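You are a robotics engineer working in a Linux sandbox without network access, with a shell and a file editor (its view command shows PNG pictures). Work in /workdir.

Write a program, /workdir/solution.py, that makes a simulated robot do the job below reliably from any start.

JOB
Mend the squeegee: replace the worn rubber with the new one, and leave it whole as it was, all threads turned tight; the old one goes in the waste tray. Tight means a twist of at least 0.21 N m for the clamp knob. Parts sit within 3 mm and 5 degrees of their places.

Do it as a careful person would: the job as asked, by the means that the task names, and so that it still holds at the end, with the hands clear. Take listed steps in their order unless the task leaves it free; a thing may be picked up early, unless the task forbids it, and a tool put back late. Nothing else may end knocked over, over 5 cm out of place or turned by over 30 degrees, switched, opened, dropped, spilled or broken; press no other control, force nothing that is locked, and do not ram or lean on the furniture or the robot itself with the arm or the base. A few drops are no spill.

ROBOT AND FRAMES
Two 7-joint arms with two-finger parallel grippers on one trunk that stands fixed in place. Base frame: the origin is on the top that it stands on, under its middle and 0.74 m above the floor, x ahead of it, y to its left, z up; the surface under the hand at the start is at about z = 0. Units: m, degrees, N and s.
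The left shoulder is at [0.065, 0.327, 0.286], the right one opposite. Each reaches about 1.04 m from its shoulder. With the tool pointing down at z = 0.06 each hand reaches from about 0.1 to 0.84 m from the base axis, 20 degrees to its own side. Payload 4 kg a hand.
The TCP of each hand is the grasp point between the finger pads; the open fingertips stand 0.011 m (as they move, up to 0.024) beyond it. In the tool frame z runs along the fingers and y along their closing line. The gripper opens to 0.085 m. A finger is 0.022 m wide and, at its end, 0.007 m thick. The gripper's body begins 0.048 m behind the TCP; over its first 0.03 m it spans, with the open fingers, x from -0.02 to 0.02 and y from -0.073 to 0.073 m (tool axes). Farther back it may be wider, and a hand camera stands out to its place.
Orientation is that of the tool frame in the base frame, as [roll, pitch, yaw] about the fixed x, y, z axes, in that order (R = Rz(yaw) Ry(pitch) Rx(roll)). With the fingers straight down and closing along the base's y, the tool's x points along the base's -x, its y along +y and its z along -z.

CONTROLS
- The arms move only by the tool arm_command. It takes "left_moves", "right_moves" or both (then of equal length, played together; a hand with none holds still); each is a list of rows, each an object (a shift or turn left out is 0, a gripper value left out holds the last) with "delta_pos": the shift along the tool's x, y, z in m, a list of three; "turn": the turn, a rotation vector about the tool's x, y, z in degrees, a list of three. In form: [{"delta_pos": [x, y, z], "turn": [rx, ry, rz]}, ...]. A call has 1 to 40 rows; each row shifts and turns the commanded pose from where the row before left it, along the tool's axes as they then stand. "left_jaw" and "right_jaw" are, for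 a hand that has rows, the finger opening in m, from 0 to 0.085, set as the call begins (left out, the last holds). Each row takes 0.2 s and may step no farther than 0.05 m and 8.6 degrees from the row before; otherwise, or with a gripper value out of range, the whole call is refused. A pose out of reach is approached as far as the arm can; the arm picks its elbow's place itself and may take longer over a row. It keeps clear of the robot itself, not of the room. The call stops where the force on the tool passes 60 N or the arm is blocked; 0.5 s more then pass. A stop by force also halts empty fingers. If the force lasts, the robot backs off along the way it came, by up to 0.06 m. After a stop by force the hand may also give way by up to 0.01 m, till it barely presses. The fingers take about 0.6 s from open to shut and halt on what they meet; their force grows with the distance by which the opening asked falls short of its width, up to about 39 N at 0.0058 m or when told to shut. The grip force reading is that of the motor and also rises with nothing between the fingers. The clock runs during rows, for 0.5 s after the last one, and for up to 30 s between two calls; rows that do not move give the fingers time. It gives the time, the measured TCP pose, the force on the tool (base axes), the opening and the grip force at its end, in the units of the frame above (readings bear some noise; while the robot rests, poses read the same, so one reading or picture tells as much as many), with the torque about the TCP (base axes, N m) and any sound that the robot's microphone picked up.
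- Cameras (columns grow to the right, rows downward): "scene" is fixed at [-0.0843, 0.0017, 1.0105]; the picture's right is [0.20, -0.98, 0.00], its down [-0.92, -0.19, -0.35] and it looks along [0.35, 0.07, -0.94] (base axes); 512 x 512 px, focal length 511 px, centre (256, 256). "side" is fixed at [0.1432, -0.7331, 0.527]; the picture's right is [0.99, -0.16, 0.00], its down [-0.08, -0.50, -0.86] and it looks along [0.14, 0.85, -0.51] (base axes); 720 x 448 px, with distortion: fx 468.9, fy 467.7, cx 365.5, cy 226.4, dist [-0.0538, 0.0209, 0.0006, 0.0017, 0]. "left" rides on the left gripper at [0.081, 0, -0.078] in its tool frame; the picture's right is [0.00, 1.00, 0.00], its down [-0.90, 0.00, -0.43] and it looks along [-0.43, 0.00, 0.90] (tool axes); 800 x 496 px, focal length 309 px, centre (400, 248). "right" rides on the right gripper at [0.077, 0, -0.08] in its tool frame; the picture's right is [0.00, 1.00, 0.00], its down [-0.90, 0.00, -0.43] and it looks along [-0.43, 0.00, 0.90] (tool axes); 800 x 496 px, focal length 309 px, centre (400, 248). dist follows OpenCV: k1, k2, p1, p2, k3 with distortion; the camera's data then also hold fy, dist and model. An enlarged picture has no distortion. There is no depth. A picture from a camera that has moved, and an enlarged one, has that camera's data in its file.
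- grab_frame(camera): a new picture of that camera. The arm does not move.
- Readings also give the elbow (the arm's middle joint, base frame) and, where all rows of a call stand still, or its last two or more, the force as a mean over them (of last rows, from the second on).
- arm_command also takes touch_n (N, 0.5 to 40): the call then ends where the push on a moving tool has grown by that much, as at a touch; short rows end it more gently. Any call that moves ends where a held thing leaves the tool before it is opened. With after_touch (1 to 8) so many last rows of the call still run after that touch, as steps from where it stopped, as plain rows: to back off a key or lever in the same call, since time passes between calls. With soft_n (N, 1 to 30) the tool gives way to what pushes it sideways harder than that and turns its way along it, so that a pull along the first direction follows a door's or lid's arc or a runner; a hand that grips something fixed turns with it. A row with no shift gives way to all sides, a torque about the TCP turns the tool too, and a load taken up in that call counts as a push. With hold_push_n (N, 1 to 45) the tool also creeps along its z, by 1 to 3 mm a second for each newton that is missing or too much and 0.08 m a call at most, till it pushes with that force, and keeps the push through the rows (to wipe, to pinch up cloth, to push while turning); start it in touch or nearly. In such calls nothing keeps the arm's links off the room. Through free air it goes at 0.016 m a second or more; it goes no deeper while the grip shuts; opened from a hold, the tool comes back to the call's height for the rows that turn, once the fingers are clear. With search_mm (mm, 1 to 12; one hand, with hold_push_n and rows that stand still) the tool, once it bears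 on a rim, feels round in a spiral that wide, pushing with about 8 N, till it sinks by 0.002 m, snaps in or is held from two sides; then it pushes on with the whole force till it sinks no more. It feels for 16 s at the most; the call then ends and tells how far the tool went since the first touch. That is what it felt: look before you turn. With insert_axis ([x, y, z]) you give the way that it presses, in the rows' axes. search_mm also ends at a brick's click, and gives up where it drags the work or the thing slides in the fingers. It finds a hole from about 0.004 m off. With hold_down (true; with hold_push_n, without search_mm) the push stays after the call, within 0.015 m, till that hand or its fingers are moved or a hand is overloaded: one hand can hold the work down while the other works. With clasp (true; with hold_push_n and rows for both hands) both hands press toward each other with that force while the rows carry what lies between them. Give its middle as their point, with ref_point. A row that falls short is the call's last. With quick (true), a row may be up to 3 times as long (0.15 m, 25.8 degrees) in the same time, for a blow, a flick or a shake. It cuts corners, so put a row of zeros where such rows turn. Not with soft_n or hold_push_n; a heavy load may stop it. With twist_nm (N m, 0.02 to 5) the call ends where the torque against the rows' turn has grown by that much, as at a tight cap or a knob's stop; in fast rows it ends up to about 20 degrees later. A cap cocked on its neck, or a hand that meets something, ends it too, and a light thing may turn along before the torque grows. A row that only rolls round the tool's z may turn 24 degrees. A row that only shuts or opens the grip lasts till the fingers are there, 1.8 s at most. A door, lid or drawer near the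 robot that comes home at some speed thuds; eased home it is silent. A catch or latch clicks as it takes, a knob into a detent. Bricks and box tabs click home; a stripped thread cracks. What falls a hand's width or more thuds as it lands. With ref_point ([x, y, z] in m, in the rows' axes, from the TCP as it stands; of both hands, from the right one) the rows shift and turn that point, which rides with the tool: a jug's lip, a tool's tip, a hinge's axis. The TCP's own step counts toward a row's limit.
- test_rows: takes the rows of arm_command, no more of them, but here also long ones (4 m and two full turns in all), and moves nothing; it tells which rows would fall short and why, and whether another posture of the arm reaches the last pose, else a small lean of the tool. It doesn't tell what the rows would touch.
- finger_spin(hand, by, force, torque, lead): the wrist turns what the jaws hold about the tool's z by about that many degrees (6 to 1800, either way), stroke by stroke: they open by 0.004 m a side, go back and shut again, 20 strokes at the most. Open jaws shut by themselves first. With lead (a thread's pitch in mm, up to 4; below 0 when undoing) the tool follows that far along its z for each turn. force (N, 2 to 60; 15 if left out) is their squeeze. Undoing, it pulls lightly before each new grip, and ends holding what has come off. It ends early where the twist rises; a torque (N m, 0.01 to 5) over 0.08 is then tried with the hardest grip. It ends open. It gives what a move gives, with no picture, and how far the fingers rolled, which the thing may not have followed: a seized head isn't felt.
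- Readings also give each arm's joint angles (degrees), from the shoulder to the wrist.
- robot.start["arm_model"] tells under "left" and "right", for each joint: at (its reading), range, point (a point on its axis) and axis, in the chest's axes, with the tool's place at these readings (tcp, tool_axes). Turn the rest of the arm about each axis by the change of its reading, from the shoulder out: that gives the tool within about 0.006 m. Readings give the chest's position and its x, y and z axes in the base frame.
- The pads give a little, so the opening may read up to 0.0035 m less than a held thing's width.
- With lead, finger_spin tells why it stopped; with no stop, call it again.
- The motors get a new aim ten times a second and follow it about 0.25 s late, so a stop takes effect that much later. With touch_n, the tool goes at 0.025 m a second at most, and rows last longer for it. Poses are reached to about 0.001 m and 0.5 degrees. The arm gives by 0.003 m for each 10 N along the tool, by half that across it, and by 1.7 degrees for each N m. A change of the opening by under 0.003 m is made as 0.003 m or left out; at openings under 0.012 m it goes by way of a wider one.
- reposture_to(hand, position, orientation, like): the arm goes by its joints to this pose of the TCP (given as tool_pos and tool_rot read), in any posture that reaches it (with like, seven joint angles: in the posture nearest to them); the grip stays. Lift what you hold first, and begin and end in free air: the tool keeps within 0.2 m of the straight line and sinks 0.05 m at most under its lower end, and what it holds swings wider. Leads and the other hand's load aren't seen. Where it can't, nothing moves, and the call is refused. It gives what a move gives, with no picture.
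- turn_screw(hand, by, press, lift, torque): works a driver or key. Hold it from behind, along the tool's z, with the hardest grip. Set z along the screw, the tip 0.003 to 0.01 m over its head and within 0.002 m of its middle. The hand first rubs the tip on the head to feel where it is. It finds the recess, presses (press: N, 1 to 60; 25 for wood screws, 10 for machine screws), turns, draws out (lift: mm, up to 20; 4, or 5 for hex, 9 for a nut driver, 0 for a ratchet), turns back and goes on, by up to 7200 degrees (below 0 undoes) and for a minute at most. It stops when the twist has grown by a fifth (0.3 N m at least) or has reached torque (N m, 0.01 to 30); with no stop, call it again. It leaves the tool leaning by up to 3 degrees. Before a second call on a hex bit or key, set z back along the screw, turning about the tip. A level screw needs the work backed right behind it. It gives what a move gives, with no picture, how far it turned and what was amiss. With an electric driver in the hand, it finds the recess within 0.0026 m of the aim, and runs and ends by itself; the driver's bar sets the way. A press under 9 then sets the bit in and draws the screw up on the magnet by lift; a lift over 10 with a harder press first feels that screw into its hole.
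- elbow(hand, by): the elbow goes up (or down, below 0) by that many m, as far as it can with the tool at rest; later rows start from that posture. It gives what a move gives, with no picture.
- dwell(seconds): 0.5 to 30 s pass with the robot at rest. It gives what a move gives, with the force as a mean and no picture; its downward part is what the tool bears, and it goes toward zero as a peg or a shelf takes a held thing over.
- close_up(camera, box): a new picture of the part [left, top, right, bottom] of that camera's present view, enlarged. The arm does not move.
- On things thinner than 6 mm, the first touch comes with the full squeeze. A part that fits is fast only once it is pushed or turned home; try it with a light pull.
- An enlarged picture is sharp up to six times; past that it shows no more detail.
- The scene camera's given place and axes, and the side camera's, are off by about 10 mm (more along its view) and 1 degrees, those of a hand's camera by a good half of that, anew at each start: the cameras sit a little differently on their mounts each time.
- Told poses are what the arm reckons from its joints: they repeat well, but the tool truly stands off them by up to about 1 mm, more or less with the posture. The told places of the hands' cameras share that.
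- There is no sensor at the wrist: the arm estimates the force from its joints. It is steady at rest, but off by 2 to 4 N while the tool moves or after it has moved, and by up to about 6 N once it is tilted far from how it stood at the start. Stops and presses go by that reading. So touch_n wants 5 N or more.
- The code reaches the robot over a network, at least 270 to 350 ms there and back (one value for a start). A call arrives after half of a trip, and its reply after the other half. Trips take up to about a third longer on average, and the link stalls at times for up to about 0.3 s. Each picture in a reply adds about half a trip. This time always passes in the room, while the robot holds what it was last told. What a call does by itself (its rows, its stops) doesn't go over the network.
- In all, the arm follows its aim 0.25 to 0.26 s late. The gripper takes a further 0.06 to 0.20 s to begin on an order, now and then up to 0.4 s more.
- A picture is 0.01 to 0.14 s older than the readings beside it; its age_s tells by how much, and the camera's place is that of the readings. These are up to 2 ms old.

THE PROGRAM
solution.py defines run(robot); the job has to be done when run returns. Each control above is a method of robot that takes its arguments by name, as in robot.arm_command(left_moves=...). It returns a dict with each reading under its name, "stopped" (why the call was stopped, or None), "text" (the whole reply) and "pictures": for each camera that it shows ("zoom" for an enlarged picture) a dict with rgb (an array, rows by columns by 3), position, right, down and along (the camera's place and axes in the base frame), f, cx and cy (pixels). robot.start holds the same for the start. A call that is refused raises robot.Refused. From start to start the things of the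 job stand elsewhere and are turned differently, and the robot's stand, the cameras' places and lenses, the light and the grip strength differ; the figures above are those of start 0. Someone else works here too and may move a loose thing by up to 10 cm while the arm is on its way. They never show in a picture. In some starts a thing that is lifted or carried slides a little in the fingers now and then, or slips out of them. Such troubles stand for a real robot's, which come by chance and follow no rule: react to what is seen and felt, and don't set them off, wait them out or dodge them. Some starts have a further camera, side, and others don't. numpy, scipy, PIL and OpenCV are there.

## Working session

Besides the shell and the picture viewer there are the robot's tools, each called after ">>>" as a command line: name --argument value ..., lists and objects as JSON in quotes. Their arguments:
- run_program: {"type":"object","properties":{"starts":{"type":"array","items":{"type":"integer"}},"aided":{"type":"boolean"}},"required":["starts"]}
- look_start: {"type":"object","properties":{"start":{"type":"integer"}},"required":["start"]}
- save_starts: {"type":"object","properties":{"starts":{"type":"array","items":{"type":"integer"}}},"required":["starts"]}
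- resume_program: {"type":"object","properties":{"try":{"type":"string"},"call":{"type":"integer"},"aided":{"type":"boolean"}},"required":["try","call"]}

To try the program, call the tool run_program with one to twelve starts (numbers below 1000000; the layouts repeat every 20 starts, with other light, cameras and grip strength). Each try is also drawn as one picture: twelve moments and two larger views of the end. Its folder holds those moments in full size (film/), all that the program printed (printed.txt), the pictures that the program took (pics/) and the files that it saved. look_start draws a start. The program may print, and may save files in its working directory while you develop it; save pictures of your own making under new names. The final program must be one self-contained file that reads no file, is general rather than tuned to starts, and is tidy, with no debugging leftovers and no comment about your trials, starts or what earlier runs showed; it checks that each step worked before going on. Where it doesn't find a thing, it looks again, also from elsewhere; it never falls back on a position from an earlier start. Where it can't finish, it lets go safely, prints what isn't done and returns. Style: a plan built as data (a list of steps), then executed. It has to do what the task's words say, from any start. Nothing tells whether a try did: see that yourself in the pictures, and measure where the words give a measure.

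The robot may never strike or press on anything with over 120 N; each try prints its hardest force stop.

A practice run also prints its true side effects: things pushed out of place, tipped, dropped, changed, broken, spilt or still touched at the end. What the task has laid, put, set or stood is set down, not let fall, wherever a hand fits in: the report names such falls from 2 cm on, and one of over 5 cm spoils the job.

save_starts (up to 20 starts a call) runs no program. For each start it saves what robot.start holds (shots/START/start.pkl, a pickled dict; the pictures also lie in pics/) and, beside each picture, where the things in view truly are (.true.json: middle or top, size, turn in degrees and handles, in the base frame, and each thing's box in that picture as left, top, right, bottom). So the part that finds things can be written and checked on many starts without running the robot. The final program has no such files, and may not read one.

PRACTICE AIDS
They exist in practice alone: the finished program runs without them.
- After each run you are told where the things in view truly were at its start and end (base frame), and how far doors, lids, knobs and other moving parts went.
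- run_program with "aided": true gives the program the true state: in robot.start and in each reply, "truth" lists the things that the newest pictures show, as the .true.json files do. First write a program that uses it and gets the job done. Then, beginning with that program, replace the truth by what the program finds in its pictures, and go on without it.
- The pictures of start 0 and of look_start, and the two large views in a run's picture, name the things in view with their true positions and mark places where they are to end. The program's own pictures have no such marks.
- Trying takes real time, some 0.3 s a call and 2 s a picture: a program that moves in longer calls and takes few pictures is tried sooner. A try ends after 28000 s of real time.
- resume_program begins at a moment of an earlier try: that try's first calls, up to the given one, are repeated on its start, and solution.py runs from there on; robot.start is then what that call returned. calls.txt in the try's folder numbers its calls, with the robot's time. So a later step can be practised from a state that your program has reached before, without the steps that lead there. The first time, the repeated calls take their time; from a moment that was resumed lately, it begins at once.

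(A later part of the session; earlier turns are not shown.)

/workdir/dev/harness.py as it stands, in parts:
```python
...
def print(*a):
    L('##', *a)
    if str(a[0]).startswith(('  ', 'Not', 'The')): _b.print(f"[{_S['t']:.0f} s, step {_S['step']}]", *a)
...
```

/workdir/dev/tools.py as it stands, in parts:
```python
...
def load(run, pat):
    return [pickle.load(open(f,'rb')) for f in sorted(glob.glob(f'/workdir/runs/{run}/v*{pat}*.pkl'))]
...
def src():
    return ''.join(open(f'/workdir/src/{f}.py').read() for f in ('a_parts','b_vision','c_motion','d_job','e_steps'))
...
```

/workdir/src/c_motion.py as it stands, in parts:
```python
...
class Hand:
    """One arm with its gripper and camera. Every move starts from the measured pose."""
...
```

```bash
cd /workdir; ls runs | tail -5; grep -e straightened -e retired -e ' cal' runs/014_start*/log.txt | cut -c1-230; cut -c1-220 runs/014_start3/log.txt | sed -n '/## 8\./,$p' | head -150
```

```text
013_start7
014_start11
014_start12
014_start14
014_start3
runs/014_start11/log.txt:[13 #2]   straightened right [-2, 3, 3, 93, 0, 84, 60]
runs/014_start11/log.txt:[20 #4]   straightened left [27, 3, -6, 93, 0, 83, 60]
runs/014_start11/log.txt:[24 #7]   retired right [-38, 2, 38, 95, -1, 84, 61]
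runs/014_start11/log.txt:[31 #10]   retired left [-30, 2, 46, 96, -1, 83, 61]
runs/014_start11/log.txt:[31 #11] ## 2. calibrate the hands' cameras
runs/014_start11/log.txt:[68 #34]   retired right [-18, 1, 58, 96, -1, 83, 62]
runs/014_start11/log.txt:[93 #53]   cal [370.2 -92.    0. ] -89.92 [([0.37, -0.09, 0.032], -90.0)] [array([-5.6, -9.7, -3.6, -1.9,  3.2,  6.9]), array([ 1.5, 11. ,  5.4, -6.2,  2.1,  1.6])] [0.6 5.  0. ]
runs/014_start11/log.txt:[443 #200]   retired left [-22, 2, 55, 96, -2, 83, 62]
runs/014_start11/log.txt:[734 #374]   retired right [-73, 2, 1, 95, 0, 83, 60]
runs/014_start11/log.txt:[952 #492]   retired left [27, -17, 83, 96, 17, 86, 40]
runs/014_start12/log.txt:[6 #2]   straightened right [-4, 3, -6, 93, 0, 84, 59]
runs/014_start12/log.txt:[13 #4]   straightened left [26, 3, -5, 93, 0, 83, 60]
runs/014_start12/log.txt:[18 #7]   retired right [-42, 2, 33, 95, 0, 84, 60]
runs/014_start12/log.txt:[24 #10]   retired left [-30, 1, 46, 96, -1, 83, 61]
runs/014_start12/log.txt:[24 #11] ## 2. calibrate the hands' cameras
runs/014_start12/log.txt:[62 #34]   retired right [-20, 2, 58, 96, -2, 83, 63]
runs/014_start12/log.txt:[86 #53]   cal [369.  -91.3   0. ] -90.38 [([0.37, -0.09, 0.032], -90.0)] [array([-5.2,  5.7,  1.6,  4.1,  1.8, 13.1]), array([  7.2,   8. ,   6.4,  -4.2,  -0.3, -15.6])] [  7.9 -10.    0. ]
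runs/014_start12/log.txt:[850 #461]   retired left [41, -2, 116, 96, 1, 83, 61]
runs/014_start14/log.txt:[13 #2]   straightened right [-1, 3, 7, 94, 0, 83, 60]
runs/014_start14/log.txt:[19 #4]   straightened left [30, 4, -9, 93, 0, 84, 60]
runs/014_start14/log.txt:[24 #7]   retired right [-36, 1, 40, 96, -1, 83, 61]
runs/014_start14/log.txt:[31 #10]   retired left [-30, 2, 46, 96, -1, 83, 62]
runs/014_start14/log.txt:[31 #11] ## 2. calibrate the hands' cameras
runs/014_start14/log.txt:[75 #36]   retired right [-15, 2, 62, 96, -2, 83, 63]
runs/014_start14/log.txt:[101 #55]   cal [218.6 -39.1   0. ] -90.21 [([0.22, -0.04, 0.032], -90.0)] [array([ 1.8, -3.6, -2.7,  0.5,  0. , -5.6]), array([ 0.8, 10.5,  5.8,  7.4, -3.1, -3.7])] [-1.1 -4.3  0. ]
runs/014_start14/log.txt:[118 #61]   retired left [-13, 2, 65, 96, -2, 83, 62]
runs/014_start14/log.txt:[433 #186]   retired right [-44, 1, 32, 96, -1, 83, 60]
runs/014_start14/log.txt:[519 #234]   retired left [-20, 1, 57, 96, -1, 83, 62]
runs/014_start14/log.txt:[710 #348]   retired right [-42, 2, 33, 96, -1, 83, 61]
runs/014_start14/log.txt:[759 #379]   retired left [-28, 1, 48, 96, -1, 83, 61]
runs/014_start14/log.txt:[1488 #778]   retired right [-134, 36, -105, 93, 34, 96, 16]
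runs/014_start3/log.txt:[7 #2]   straightened right [20, 3, -7, 93, 1, 83, 60]
runs/014_start3/log.txt:[20 #4]   straightened left [1, 3, 9, 94, 0, 84, 60]
runs/014_start3/log.txt:[27 #8]   retired right [-33, 1, 43, 96, -1, 83, 61]
runs/014_start3/log.txt:[31 #10]   retired left [-34, 1, 42, 96, -1, 83, 61]
runs/014_start3/log.txt:[31 #11] ## 2. calibrate the hands' cameras
runs/014_start3/log.txt:[69 #34]   retired left [-15, 2, 63, 96, -2, 84, 63]
runs/014_start3/log.txt:[96 #53]   cal [369.5 110.2   0. ] -89.95 [([0.37, 0.11, 0.032], -90.0)] [array([-3.7, -1.4, -1. ,  8.3, -4.7, -6.5]), array([-5.9, -8.4, -7.5, -2.6, -4.8,  1.4])] [-11.4   2.5   0. ]
runs/014_start3/log.txt:[416 #181]   retired right [-3, 2, 75, 96, -2, 84, 63]
runs/014_start3/log.txt:[1700 #1055]   retired left [-49, 2, 26, 95, 0, 84, 60]
[462 #207] ## 8. lay the new rubber in the holder
[462 #207]   state 8 seat
[462 #208]   choose left cost 7.6 ([310.0, 428.0, 38.0], 101, 10, 0) ([339.0, 102.0, 44.0], 90, 10, 0)
[469 #211]   sight new rubber at [309.7 434.   24. ] ypr -79.2 0.0 0.0 ERR [ 1.7 -1.  -0. ] -0.2 tilt 0
[473 #213]   lower [ 0.1 -0.3 -0.2] [0.  0.3 0.2] [-26, 30, 7, 137, -38, 22, 149]
[475 #215]   in hand w=0.0477 [ 14.   -0.9 -12.3] [-180.    10.2    0. ] new rubber at [311.5 435.1  24.3] ypr -79.2 -0.1 -0.1 ERR [1.5 0.  0.3] -0.2 tilt 0
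[483 #219]   in hand w=0.0477 [ 14.   -0.8 -12.6] [-180.2    9.4   -0. ] new rubber at [341.2 109.2  51.2] ypr -89.6 -0.7 0.1 ERR [2.2 0.2 0.2] -0.6 tilt 1
[487 #221]   settle [-0.2 -0.3 -0. ] [-0.2 -0.3 -0. ]
[490 #222]   > arm_command stopped in row 11 (left hand): touch
[492 #223]   > arm_command stopped in row 3 (left hand): touch
[492 #223]   lower [-0.2 -0.7  9.1] [-0.1  0.2 -0.2] [39, 31, 8, 128, -37, 20, 92]
[494 #225]   in hand w=0.0477 [ 14.1  -0.9 -12.6] [-180.2    9.1   -0. ] new rubber at [340.2 108.3  51.4] ypr -90.1 -0.0 0.1 ERR [2.2 0.3 0.4] -0.1 tilt 0
[497 #227]   settle [ 0.3 -0.3 -0.7] [-0.2  0.1  0.4]
[500 #228]   > arm_command stopped in row 11 (left hand): touch
[502 #229]   > arm_command stopped in row 3 (left hand): touch
[502 #229]   lower [-0.2 -0.5  9.5] [-0.1  0.2 -0.2] [39, 31, 8, 128, -36, 20, 91]
[504 #231]   in hand w=0.0477 [ 14.1  -0.9 -12.6] [-180.2    8.9    0. ] new rubber at [340.3 108.1  50.9] ypr -90.0 0.1 0.2 ERR [2.3 0.1 0.9] -0.0 tilt 0
[507 #233]   settle [-0.1  0.5 -0.4] [-0.1 -0.1 -0.2]
[510 #234]   > arm_command stopped in row 9 (left hand): touch
[512 #235]   > arm_command stopped in row 4 (left hand): touch
[512 #235]   lower [-0.  -0.3  9.5] [-0.3  0.4 -0.2] [39, 31, 7, 128, -35, 20, 90]
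[514 #237]   in hand w=0.0477 [ 14.2  -0.9 -12.5] [-180.2    8.6    0. ] new rubber at [340.4 107.8  50.8] ypr -90.2 -0.3 -0.3 ERR [2.4 0.8 0.8] -0.2 tilt 1
[517 #239]   settle [0.2 0.5 0.1] [ 0.2 -0.2 -0.1]
[520 #240]   > arm_command stopped in row 10 (left hand): touch
[522 #241]   > arm_command stopped in row 3 (left hand): touch
[522 #241]   lower [ 0.1 -1.2  9.9] [-0.5  0.2 -0.2] [39, 31, 7, 127, -34, 20, 89]
[523 #243]   in hand w=0.0477 [ 14.2  -0.9 -12.7] [-180.2    8.5    0.1] new rubber at [340.3 108.4  51.2] ypr -90.3 -0.4 0.3 ERR [2.3 0.4 0.2] -0.3 tilt 0
[527 #245]   settle [0.  0.5 0.2] [ 0.1 -0.1 -0.2]
[530 #246]   > arm_command stopped in row 10 (left hand): touch
[532 #247]   > arm_command stopped in row 5 (left hand): touch
[533 #248]   > arm_command stopped in row 3 (left hand): touch
[533 #248]   lower [ 0.9 -0.3  9.2] [-0.1  0.3  0.4] [38, 31, 7, 127, -33, 21, 88]
[535 #250]   in hand w=0.0477 [ 14.1  -0.9 -12.9] [-180.3    8.1    0. ] new rubber at [340.8 108.1  51.2] ypr -90.1 -0.2 -0.5 ERR [1.7 0.1 0.2] -0.1 tilt 1
[539 #252]   settle [-0.1  0.2 -0.5] [ 0.3 -0.3  0.1]
[542 #253]   > arm_command stopped in row 11 (left hand): touch
[544 #254]   > arm_command stopped in row 3 (left hand): touch
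[544 #254]   lower [-0.2 -1.   9.2] [-0.   0.1 -0.4] [40, 31, 7, 127, -32, 20, 86]
[545 #255] ##    the new rubber did not go into its seat
[545 #256]   choose left cost 4.3 ([338.0, 97.0, 66.0], 90, 8, 0) ([129.0, -102.0, 25.0], 90, 8, 0)
[552 #259]   in hand w=0.0477 [ 14.2  -0.9 -12.9] [-180.3    7.9   -0. ] new rubber at [130.7 -91.7  20.8] ypr -89.8 -0.3 -0.1 ERR [ 1.7  0.3 -0.2] 0.2 tilt 0
[556 #261]   settle [-0.   0.6  0.1] [ 0.1 -0.2  0.2]
[558 #262]   > arm_command stopped in row 8 (left hand): touch
[558 #262]   lower [0.6 0.2 4.4] [-0.3 -0.   0.2] [90, 39, 14, 117, -32, 21, 40]
[562 #265]   sight new rubber at [131.3 -92.7  10. ] ypr -90.2 0.0 0.0 ERR [ 2.3 -0.7  0. ] -0.2 tilt 0
[565 #267]   state 8 seat
[565 #268]   choose left cost 6.0 ([131.0, -101.0, 22.0], 90, 0, 0) ([339.0, 102.0, 42.0], 90, 0, 0)
[567 #270]   sight new rubber at [131.3 -93.1  10. ] ypr -90.2 0.0 0.0 ERR [ 2.3 -1.1  0. ] -0.2 tilt 0
[571 #272]   lower [-0.4  0.2 -0.2] [ 0.1 -0.1  0.3] [94, 42, 20, 109, -25, 34, 33]
[573 #274]   in hand w=0.0477 [ 10.9  -0.9 -12.7] [-180.1    0.    -0.1] new rubber at [133.7 -92.4   9.8] ypr -90.2 -0.2 -0.4 ERR [ 1.7 -0.4 -0.2] -0.2 tilt 0
[580 #277]   in hand w=0.0477 [ 10.8  -0.9 -12.8] [-180.2    0.1   -0.1] new rubber at [340.1 107.6  51.8] ypr -89.8 -0.1 0.3 ERR [ 2.1 -0.4 -0.2] 0.2 tilt 1
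[584 #279]   settle [-0.1  0.5 -0.3] [ 0.2 -0.4  0.2]
[586 #280]   > arm_command stopped in row 10 (left hand): touch
[588 #281]   > arm_command stopped in row 3 (left hand): touch
[588 #281]   lower [0.4 0.5 8.8] [-0.   0.   0.1] [52, 33, 18, 123, -22, 27, 72]
[590 #283]   in hand w=0.0477 [ 10.8  -0.9 -12.8] [-180.2   -0.1   -0.2] new rubber at [340.2 108.7  51. ] ypr -89.9 -0.2 -0.1 ERR [ 2.2 -0.4  0. ] 0.1 tilt 0
[594 #285]   settle [-0.1 -0.2 -0.3] [ 0.  -0.3  0.3]
[597 #286]   > arm_command stopped in row 10 (left hand): touch
[598 #287]   > arm_command stopped in row 3 (left hand): touch
[598 #287]   lower [0.  0.4 8.6] [-0.1  0.1  0.4] [52, 33, 17, 122, -21, 27, 71]
[600 #289]   in hand w=0.0477 [ 10.9  -0.9 -12.8] [-180.2   -0.3   -0.2] new rubber at [340.2 107.8  51.3] ypr -90.0 -0.4 0.1 ERR [ 2.2 -0.2  0.3] -0.0 tilt 1
[604 #291]   settle [ 0.2 -0.2  0.6] [-0.1 -0.2 -0.1]
[607 #292]   > arm_command stopped in row 10 (left hand): touch
[608 #293]   > arm_command stopped in row 4 (left hand): touch
[608 #293]   lower [ 0.4 -0.5  9.9] [-0.4  0.1  0.1] [52, 33, 17, 122, -20, 28, 70]
[610 #295]   in hand w=0.0477 [ 10.9  -0.9 -12.8] [-180.2   -0.4   -0.2] new rubber at [340.6 107.3  51.4] ypr -89.8 -0.3 -0.1 ERR [1.6 0.3 0.4] 0.2 tilt 0
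[614 #297]   settle [ 0.8  0.3 -0.2] [ 0.1  0.  -0. ]
[617 #298]   > arm_command stopped in row 11 (left hand): touch
[618 #299]   > arm_command stopped in row 2 (left hand): touch
[618 #299]   lower [0.2 0.4 8. ] [ 0.1  0.1 -0. ] [52, 33, 17, 123, -19, 27, 69]
[620 #301]   in hand w=0.0477 [ 10.9  -0.9 -12.8] [-180.3   -0.5   -0.3] new rubber at [339.2 109.2  51.3] ypr -89.8 -0.2 0.0 ERR [1.3 0.2 0.3] 0.2 tilt 0
[624 #303]   settle [-0.5  0.3  0.3] [-0.4 -0.4  0.1]
[627 #304]   > arm_command stopped in row 11 (left hand): touch
[628 #305]   > arm_command stopped in row 2 (left hand): touch
[628 #305]   lower [0.6 0.3 8.3] [-0.   0.7  0.3] [51, 33, 16, 122, -19, 27, 69]
[630 #307]   in hand w=0.0477 [ 10.9  -0.9 -12.8] [-180.2   -0.7   -0.3] new rubber at [341.  108.1  51.3] ypr -89.9 -0.4 0.2 ERR [2.1 0.  0.3] 0.1 tilt 1
[634 #309]   settle [ 0.5  0.2 -0.3] [ 0.  -0.1  0.4]
[637 #310]   > arm_command stopped in row 12 (left hand): touch
[639 #311]   > arm_command stopped in row 3 (left hand): touch
[639 #311]   lower [0.7 1.2 7.5] [-0.1  0.3 -0.3] [52, 33, 16, 123, -18, 26, 68]
[641 #312] ##    the new rubber did not go into its seat
[641 #313]   choose left cost 4.3 ([338.0, 100.0, 65.0], 90, -1, -1) ([129.0, -101.0, 23.0], 90, -1, 0)
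[648 #316]   in hand w=0.0477 [ 10.9  -0.9 -12.8] [-180.2   -0.9   -0.3] new rubber at [130.7 -93.2  21.4] ypr -89.9 -0.5 -0.1 ERR [ 1.7 -0.2  0.4] 0.1 tilt 0
[652 #318]   settle [0.1 0.5 0.1] [ 0.  -0.  -0.3]
[654 #319]   > arm_command stopped in row 8 (left hand): touch
[654 #319]   lower [ 0.6 -0.2  3.9] [0.4 0.1 0.3] [93, 42, 18, 108, -21, 34, 28]
[657 #322]   sight new rubber at [130.7 -93.5  10. ] ypr -89.5 0.0 0.0 ERR [ 1.7 -1.5  0. ] -0.5 tilt 0
[660 #324]   state 8 seat
[660 #325]   choose left cost 6.0 ([131.0, -102.0, 22.0], 91, 0, 0) ([339.0, 102.0, 42.0], 90, 0, 0)
[662 #327]   sight new rubber at [130.8 -93.3  10. ] ypr -89.5 0.0 0.0 ERR [ 1.8 -1.3  0. ] -0.5 tilt 0
[666 #329]   lower [ 1.  -0.7  0.2] [-0.2  0.   0.3] [91, 42, 16, 108, -21, 33, 29]
[668 #331]   in hand w=0.0481 [ 11.7  -0.8 -13.2] [-179.7    0.    -0.1] new rubber at [132.8 -92.8   9.2] ypr -89.3 -0.1 -0.2 ERR [ 1.8  0.2 -0.8] -0.3 tilt 0
[675 #334]   in hand w=0.0481 [ 11.6  -0.8 -13.2] [-179.8   -0.    -0.1] new rubber at [340.8 107.8  51. ] ypr -89.9 0.3 0.1 ERR [ 1.8 -0.2 -0. ] 0.1 tilt 1
[679 #336]   settle [-0.3 -0.3  0.5] [-0.1 -0.2 -0.2]
[683 #337]   > arm_command stopped in row 12 (left hand): touch
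[684 #338]   > arm_command stopped in row 2 (left hand): touch
[684 #338]   lower [0.4 0.2 6.9] [-0.2  0.1  0. ] [49, 33, 13, 122, -17, 26, 67]
[687 #341]   sight new rubber at [340.8 108.6  30. ] ypr -90.2 0.0 0.0 ERR [ 1.8 -0.4 -0. ] -0.2 tilt 0
[687 #341] ## 9. put the clamp bar back
[687 #341]   state 9 seat
[687 #342]   choose left cost 0.3 ([240.0, 103.0, 31.0], 90, 0, 0) ([363.0, 102.0, 60.0], 90, 0, 0)
[691 #346]   stud None
[694 #349]   stud [379.8 175.1  49. ] [ 2.4 -1.1  0. ]
[696 #352]   stud [379.9  43.   49. ] [ 2.4 -1.2  0. ]
[696 #352]   holder [371.9 109.1   0. ] -89.95 [([0.371, 0.11, 0.032], -90.0)]
[700 #355]   sight clamp bar at [242.5 110.4   5. ] ypr -90.5 0.0 0.0 ERR [ 1.5 -0.6 -0.5] -0.5 tilt 0
[704 #357]   lower [ 0.5 -0.1 -0.2] [ 0.3  0.1 -0.2] [57, 31, 8, 136, -17, 14, 56]
[706 #359]   in hand w=0.0141 [ 10.7  -0.3 -25.8] [-180.3   -0.     0. ] clamp bar at [244.1 110.6   5.1] ypr -90.5 -0.2 0.2 ERR [ 2.1 -0.4 -0.4] -0.5 tilt 0
[711 #362]   in hand w=0.0141 [ 10.6  -0.4 -25.9] [-180.3    0.1    0. ] clamp bar at [367.9 106.4  64.2] ypr -90.1 0.2 0.1 ERR [ 1.9 -0.6 -0.3] -0.1 tilt 0
[715 #364]   settle [0.1 0.1 0.2] [-0.2 -0.3 -0. ]
[717 #365]   > arm_command stopped in row 8 (left hand): touch
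[718 #366]   > arm_command stopped in row 3 (left hand): touch
[718 #366]   lower [-0.1 -0.7 23.9] [ 0.1  0.1 -0.3] [47, 30, 13, 117, -12, 34, 64]
[720 #368]   in hand w=0.0141 [ 10.6  -0.4 -25.9] [-180.3    0.1   -0.1] clamp bar at [366.8 106.8  63.6] ypr -89.8 -0.2 -0.3 ERR [ 1.8 -0.2  0.1] 0.2 tilt 0
[724 #370]   settle [ 0.4 -0.   0.5] [0.1 0.2 0.4]
[726 #371]   > arm_command stopped in row 7 (left hand): touch
[728 #372]   > arm_command stopped in row 3 (left hand): touch
[728 #372]   lower [ 0.7 -0.4 23.8] [-0.3  0.2 -0.1] [46, 30, 12, 117, -11, 34, 64]
[729 #374]   in hand w=0.0141 [ 10.6  -0.5 -25.9] [-180.4    0.2   -0.1] clamp bar at [367.2 107.2  63.4] ypr -90.2 -0.2 0.1 ERR [ 2.2 -0.8 -0.1] -0.2 tilt 0
[733 #376]   settle [ 0.2  0.2 -0.3] [0.2 0.2 0.4]
[735 #377]   > arm_command stopped in row 7 (left hand): touch
[737 #378]   > arm_command stopped in row 3 (left hand): touch
[737 #378]   lower [ 0.9 -0.7 23.4] [-0.1  0.2  0.1] [46, 30, 12, 117, -11, 34, 64]
[738 #380]   in hand w=0.0141 [ 10.6  -0.5 -25.8] [-180.3    0.3   -0.2] clamp bar at [367.  105.8  63.8] ypr -90.0 -0.1 -0.1 ERR [ 2.  -0.2 -0.7] 0.0 tilt 0
[742 #382]   settle [-0.6 -0.2  0.4] [-0.1 -0.5 -0.2]
[744 #383]   > arm_command stopped in row 7 (left hand): touch
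[746 #384]   > arm_command stopped in row 3 (left hand): touch
[746 #384]   lower [-0.3 -1.  23.4] [-0.2  0.1 -0.1] [45, 30, 12, 118, -11, 33, 63]
[747 #386]   in hand w=0.0141 [ 10.6  -0.5 -25.8] [-180.3    0.3   -0.2] clamp bar at [366.4 107.4  64. ] ypr -90.1 -0.2 0.1 ERR [ 1.4 -0.6 -0.5] -0.1 tilt 1
[751 #388]   settle [-0.6  0.   0.4] [-0.2  0.2  0.4]
[754 #389]   > arm_command stopped in row 8 (left hand): touch
[755 #390]   > arm_command stopped in row 3 (left hand): touch
[755 #390]   lower [ 0.  -0.5 23.2] [-0.2  0.2  0. ] [45, 30, 11, 117, -10, 34, 63]
[757 #392]   in hand w=0.0141 [ 10.6  -0.5 -25.7] [-180.4    0.5   -0.3] clamp bar at [367.3 106.8  64.5] ypr -90.1 -0.1 -0.0 ERR [ 2.3 -0.2 -0. ] -0.1 tilt 1
[761 #394]   settle [-0.5  0.7  0.3] [0.3 0.1 0.1]
[763 #395]   > arm_command stopped in row 8 (left hand): touch
[765 #396]   > arm_command stopped in row 3 (left hand): touch
[765 #396]   lower [ 0.8  0.8 23.1] [ 0.3  0.1 -0. ] [44, 30, 11, 118, -10, 33, 63]
[766 #397] ##    the clamp bar did not go into its seat
[766 #398]   choose left cost 2.0 ([364.0, 99.0, 90.0], 91, 1, 0) ([241.0, 49.0, 31.0], 90, 0, 0)
[771 #401]   in hand w=0.0141 [ 10.7  -0.5 -25.6] [-180.3    0.4   -0.3] clamp bar at [244.   57.4  22.1] ypr -90.1 -0.2 -0.1 ERR [ 2.  -0.5 -0.4] -0.1 tilt 0
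[775 #403]   settle [-0.1  1.   0.3] [-0.2 -0.4 -0.4]
[778 #404]   > arm_command stopped in row 11 (left hand): touch
[778 #404]   lower [-0.3 -0.6  3.9] [0.3 0.2 0.3] [62, 33, 7, 128, -12, 19, 45]
[781 #407]   sight clamp bar at [242.3  55.8   5. ] ypr -89.7 0.0 0.0 ERR [ 1.3 -0.2 -0.5] -0.7 tilt 0
[784 #409]   state 9 seat
[784 #410]   choose left cost 0.0 ([242.0, 48.0, 31.0], 90, 0, 0) ([366.0, 101.0, 60.0], 90, 0, 0)
[787 #413]   stud None
[790 #416]   stud [380.1 175.1  49. ] [0.3 0.  0. ]
[792 #419]   stud [379.9  43.2  49. ] [-0.   0.1  0. ]
[792 #419]   holder [372.  109.2   0. ] -90.08 [([0.371, 0.11, 0.032], -90.0)]
```

```bash
cd /workdir/dev && cat > t9.py <<'E'
from tools import *
exec(src())
np.set_printoptions(precision=2,suppress=True,linewidth=170)
class M:
    def __init__(s,d): s.start=d
for s in range(20):
    d=pickle.load(open(f'../shots/{s}/start.pkl','rb'))
    print(s,*[(Hand(M(d),h).mount[0]*1e3,Rotation.from_matrix(Hand(M(d),h).mount[1]).as_euler('ZYX',degrees=True)) for h in ('left','right')])
E
python3 t9.py; ls ../runs/014_start3 | grep -v -e '^w0' -e '^state' ; ls ../runs/014_start3/pics | head; cat ../runs/014_start3/pics/$(ls ../runs/014_start3/pics | grep json | sed -n 12p)
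```

```text
0 (array([-81.9,   0.9,  77. ]), array([ 90.15,   0.04, 154.42])) (array([-76.7,  -0.3,  80.2]), array([ 90.06,  -0.03, 154.48]))
1 (array([-75.7 ,   0.17,  79.4 ]), array([ 90.  ,  -0.03, 154.54])) (array([-76.8,   0.3,  80.2]), array([ 90.01,  -0.02, 154.55]))
2 (array([-76.1,   0.6,  79.4]), array([ 89.94,   0.  , 154.51])) (array([-76.9,   0.1,  80.4]), array([ 89.94,   0.01, 154.56]))
3 (array([-75.1 ,  -0.47,  79.  ]), array([ 89.88,  -0.01, 154.48])) (array([-76.76,   0.  ,  80.23]), array([ 89.9 ,   0.03, 154.51]))
4 (array([-76.2,   0.9,  79.6]), array([ 89.96,  -0.08, 154.46])) (array([-76.86,   0.47,  80.43]), array([ 89.99,  -0.07, 154.44]))
5 (array([-77.6,  -1.1,  79.2]), array([ 89.98,   0.07, 154.36])) (array([-76.86,  -0.06,  80.33]), array([ 89.93,   0.08, 154.45]))
6 (array([-77.44,  -0.46,  79.37]), array([ 89.9 ,   0.02, 154.52])) (array([-76.76,   0.27,  80.13]), array([ 89.88,  -0.03, 154.52]))
7 (array([-78.46,  -0.36,  78.84]), array([ 89.91,  -0.04, 154.63])) (array([-77.06,  -0.03,  80.33]), array([ 90.  ,   0.03, 154.54]))
8 (array([-77.36,  -1.4 ,  79.14]), array([ 89.92,  -0.02, 154.73])) (array([-77.2,  -0.1,  80.3]), array([ 89.92,   0.03, 154.66]))
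9 (array([-77.6,  -1.3,  79.1]), array([ 90.01,  -0.06, 154.47])) (array([-76.9 ,   0.04,  80.1 ]), array([ 90.01,   0.  , 154.45]))
10 (array([-75.66,  -0.4 ,  79.13]), array([ 90.03,  -0.06, 154.52])) (array([-76.9 ,  -0.03,  80.3 ]), array([ 90.  ,  -0.05, 154.58]))
11 (array([-77.27,  -1.66,  78.73]), array([ 90.03,  -0.01, 154.45])) (array([-77.1,   0.2,  80.2]), array([ 90.01,   0.06, 154.46]))
12 (array([-77.1,  -0.7,  77.3]), array([ 89.88,   0.01, 154.5 ])) (array([-76.96,  -0.09,  80.03]), array([ 89.94,  -0.03, 154.53]))
13 (array([-77.6 ,  -1.17,  79.4 ]), array([ 89.94,  -0.01, 154.43])) (array([-77. ,  -0.1,  80.3]), array([ 89.95,   0.  , 154.43]))
14 (array([-77.94,   0.5 ,  79.16]), array([ 90.05,   0.01, 154.43])) (array([-76.74,   0.07,  79.97]), array([ 90.08,   0.01, 154.38]))
15 (array([-75.4,   0.5,  79.2]), array([ 90.04,   0.02, 154.54])) (array([-76.9,   0.1,  80.4]), array([ 90.03,   0.02, 154.55]))
16 (array([-77.4,   1.5,  79.1]), array([ 89.9 ,   0.05, 154.51])) (array([-76.8,  -0.2,  80.4]), array([ 89.93,   0.01, 154.53]))
17 (array([-75.4,  -0.6,  79.1]), array([ 89.89,   0.11, 154.51])) (array([-76.96,  -0.03,  80.23]), array([ 89.9 ,   0.13, 154.51]))
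18 (array([-76.84,   1.27,  79.07]), array([ 89.99,  -0.03, 154.53])) (array([-77.  ,   0.14,  80.6 ]), array([ 90.  ,  -0.03, 154.52]))
19 (array([-76.04,  -0.67,  79.47]), array([ 89.93,   0.02, 154.46])) (array([-76.7,   0.1,  80.2]), array([ 89.95,   0.02, 154.57]))
calls.txt
film
film.png
log.txt
pics
printed.txt
solution.py
w1003.pkl
w1009.pkl
w1018.pkl
w1024.pkl
w1030.pkl
w1033.pkl
w1036.pkl
w1039.pkl
w1043.pkl
w1048.pkl
w1051.pkl
000_left.json
000_left.png
000_right.json
000_right.png
000_scene.json
000_scene.png
000_side.json
000_side.png
007_scene.json
007_scene.png
{"position": [0.3425, 0.1868, 0.2793], "right": [0.9999, -0.0127, -0.0002], "down": [-0.0114, -0.9015, 0.4328], "along": [-0.0057, -0.4327, -0.9015], "f": 533.8, "cx": 304.9, "cy": 342.2, "age_s": 0.032}
```

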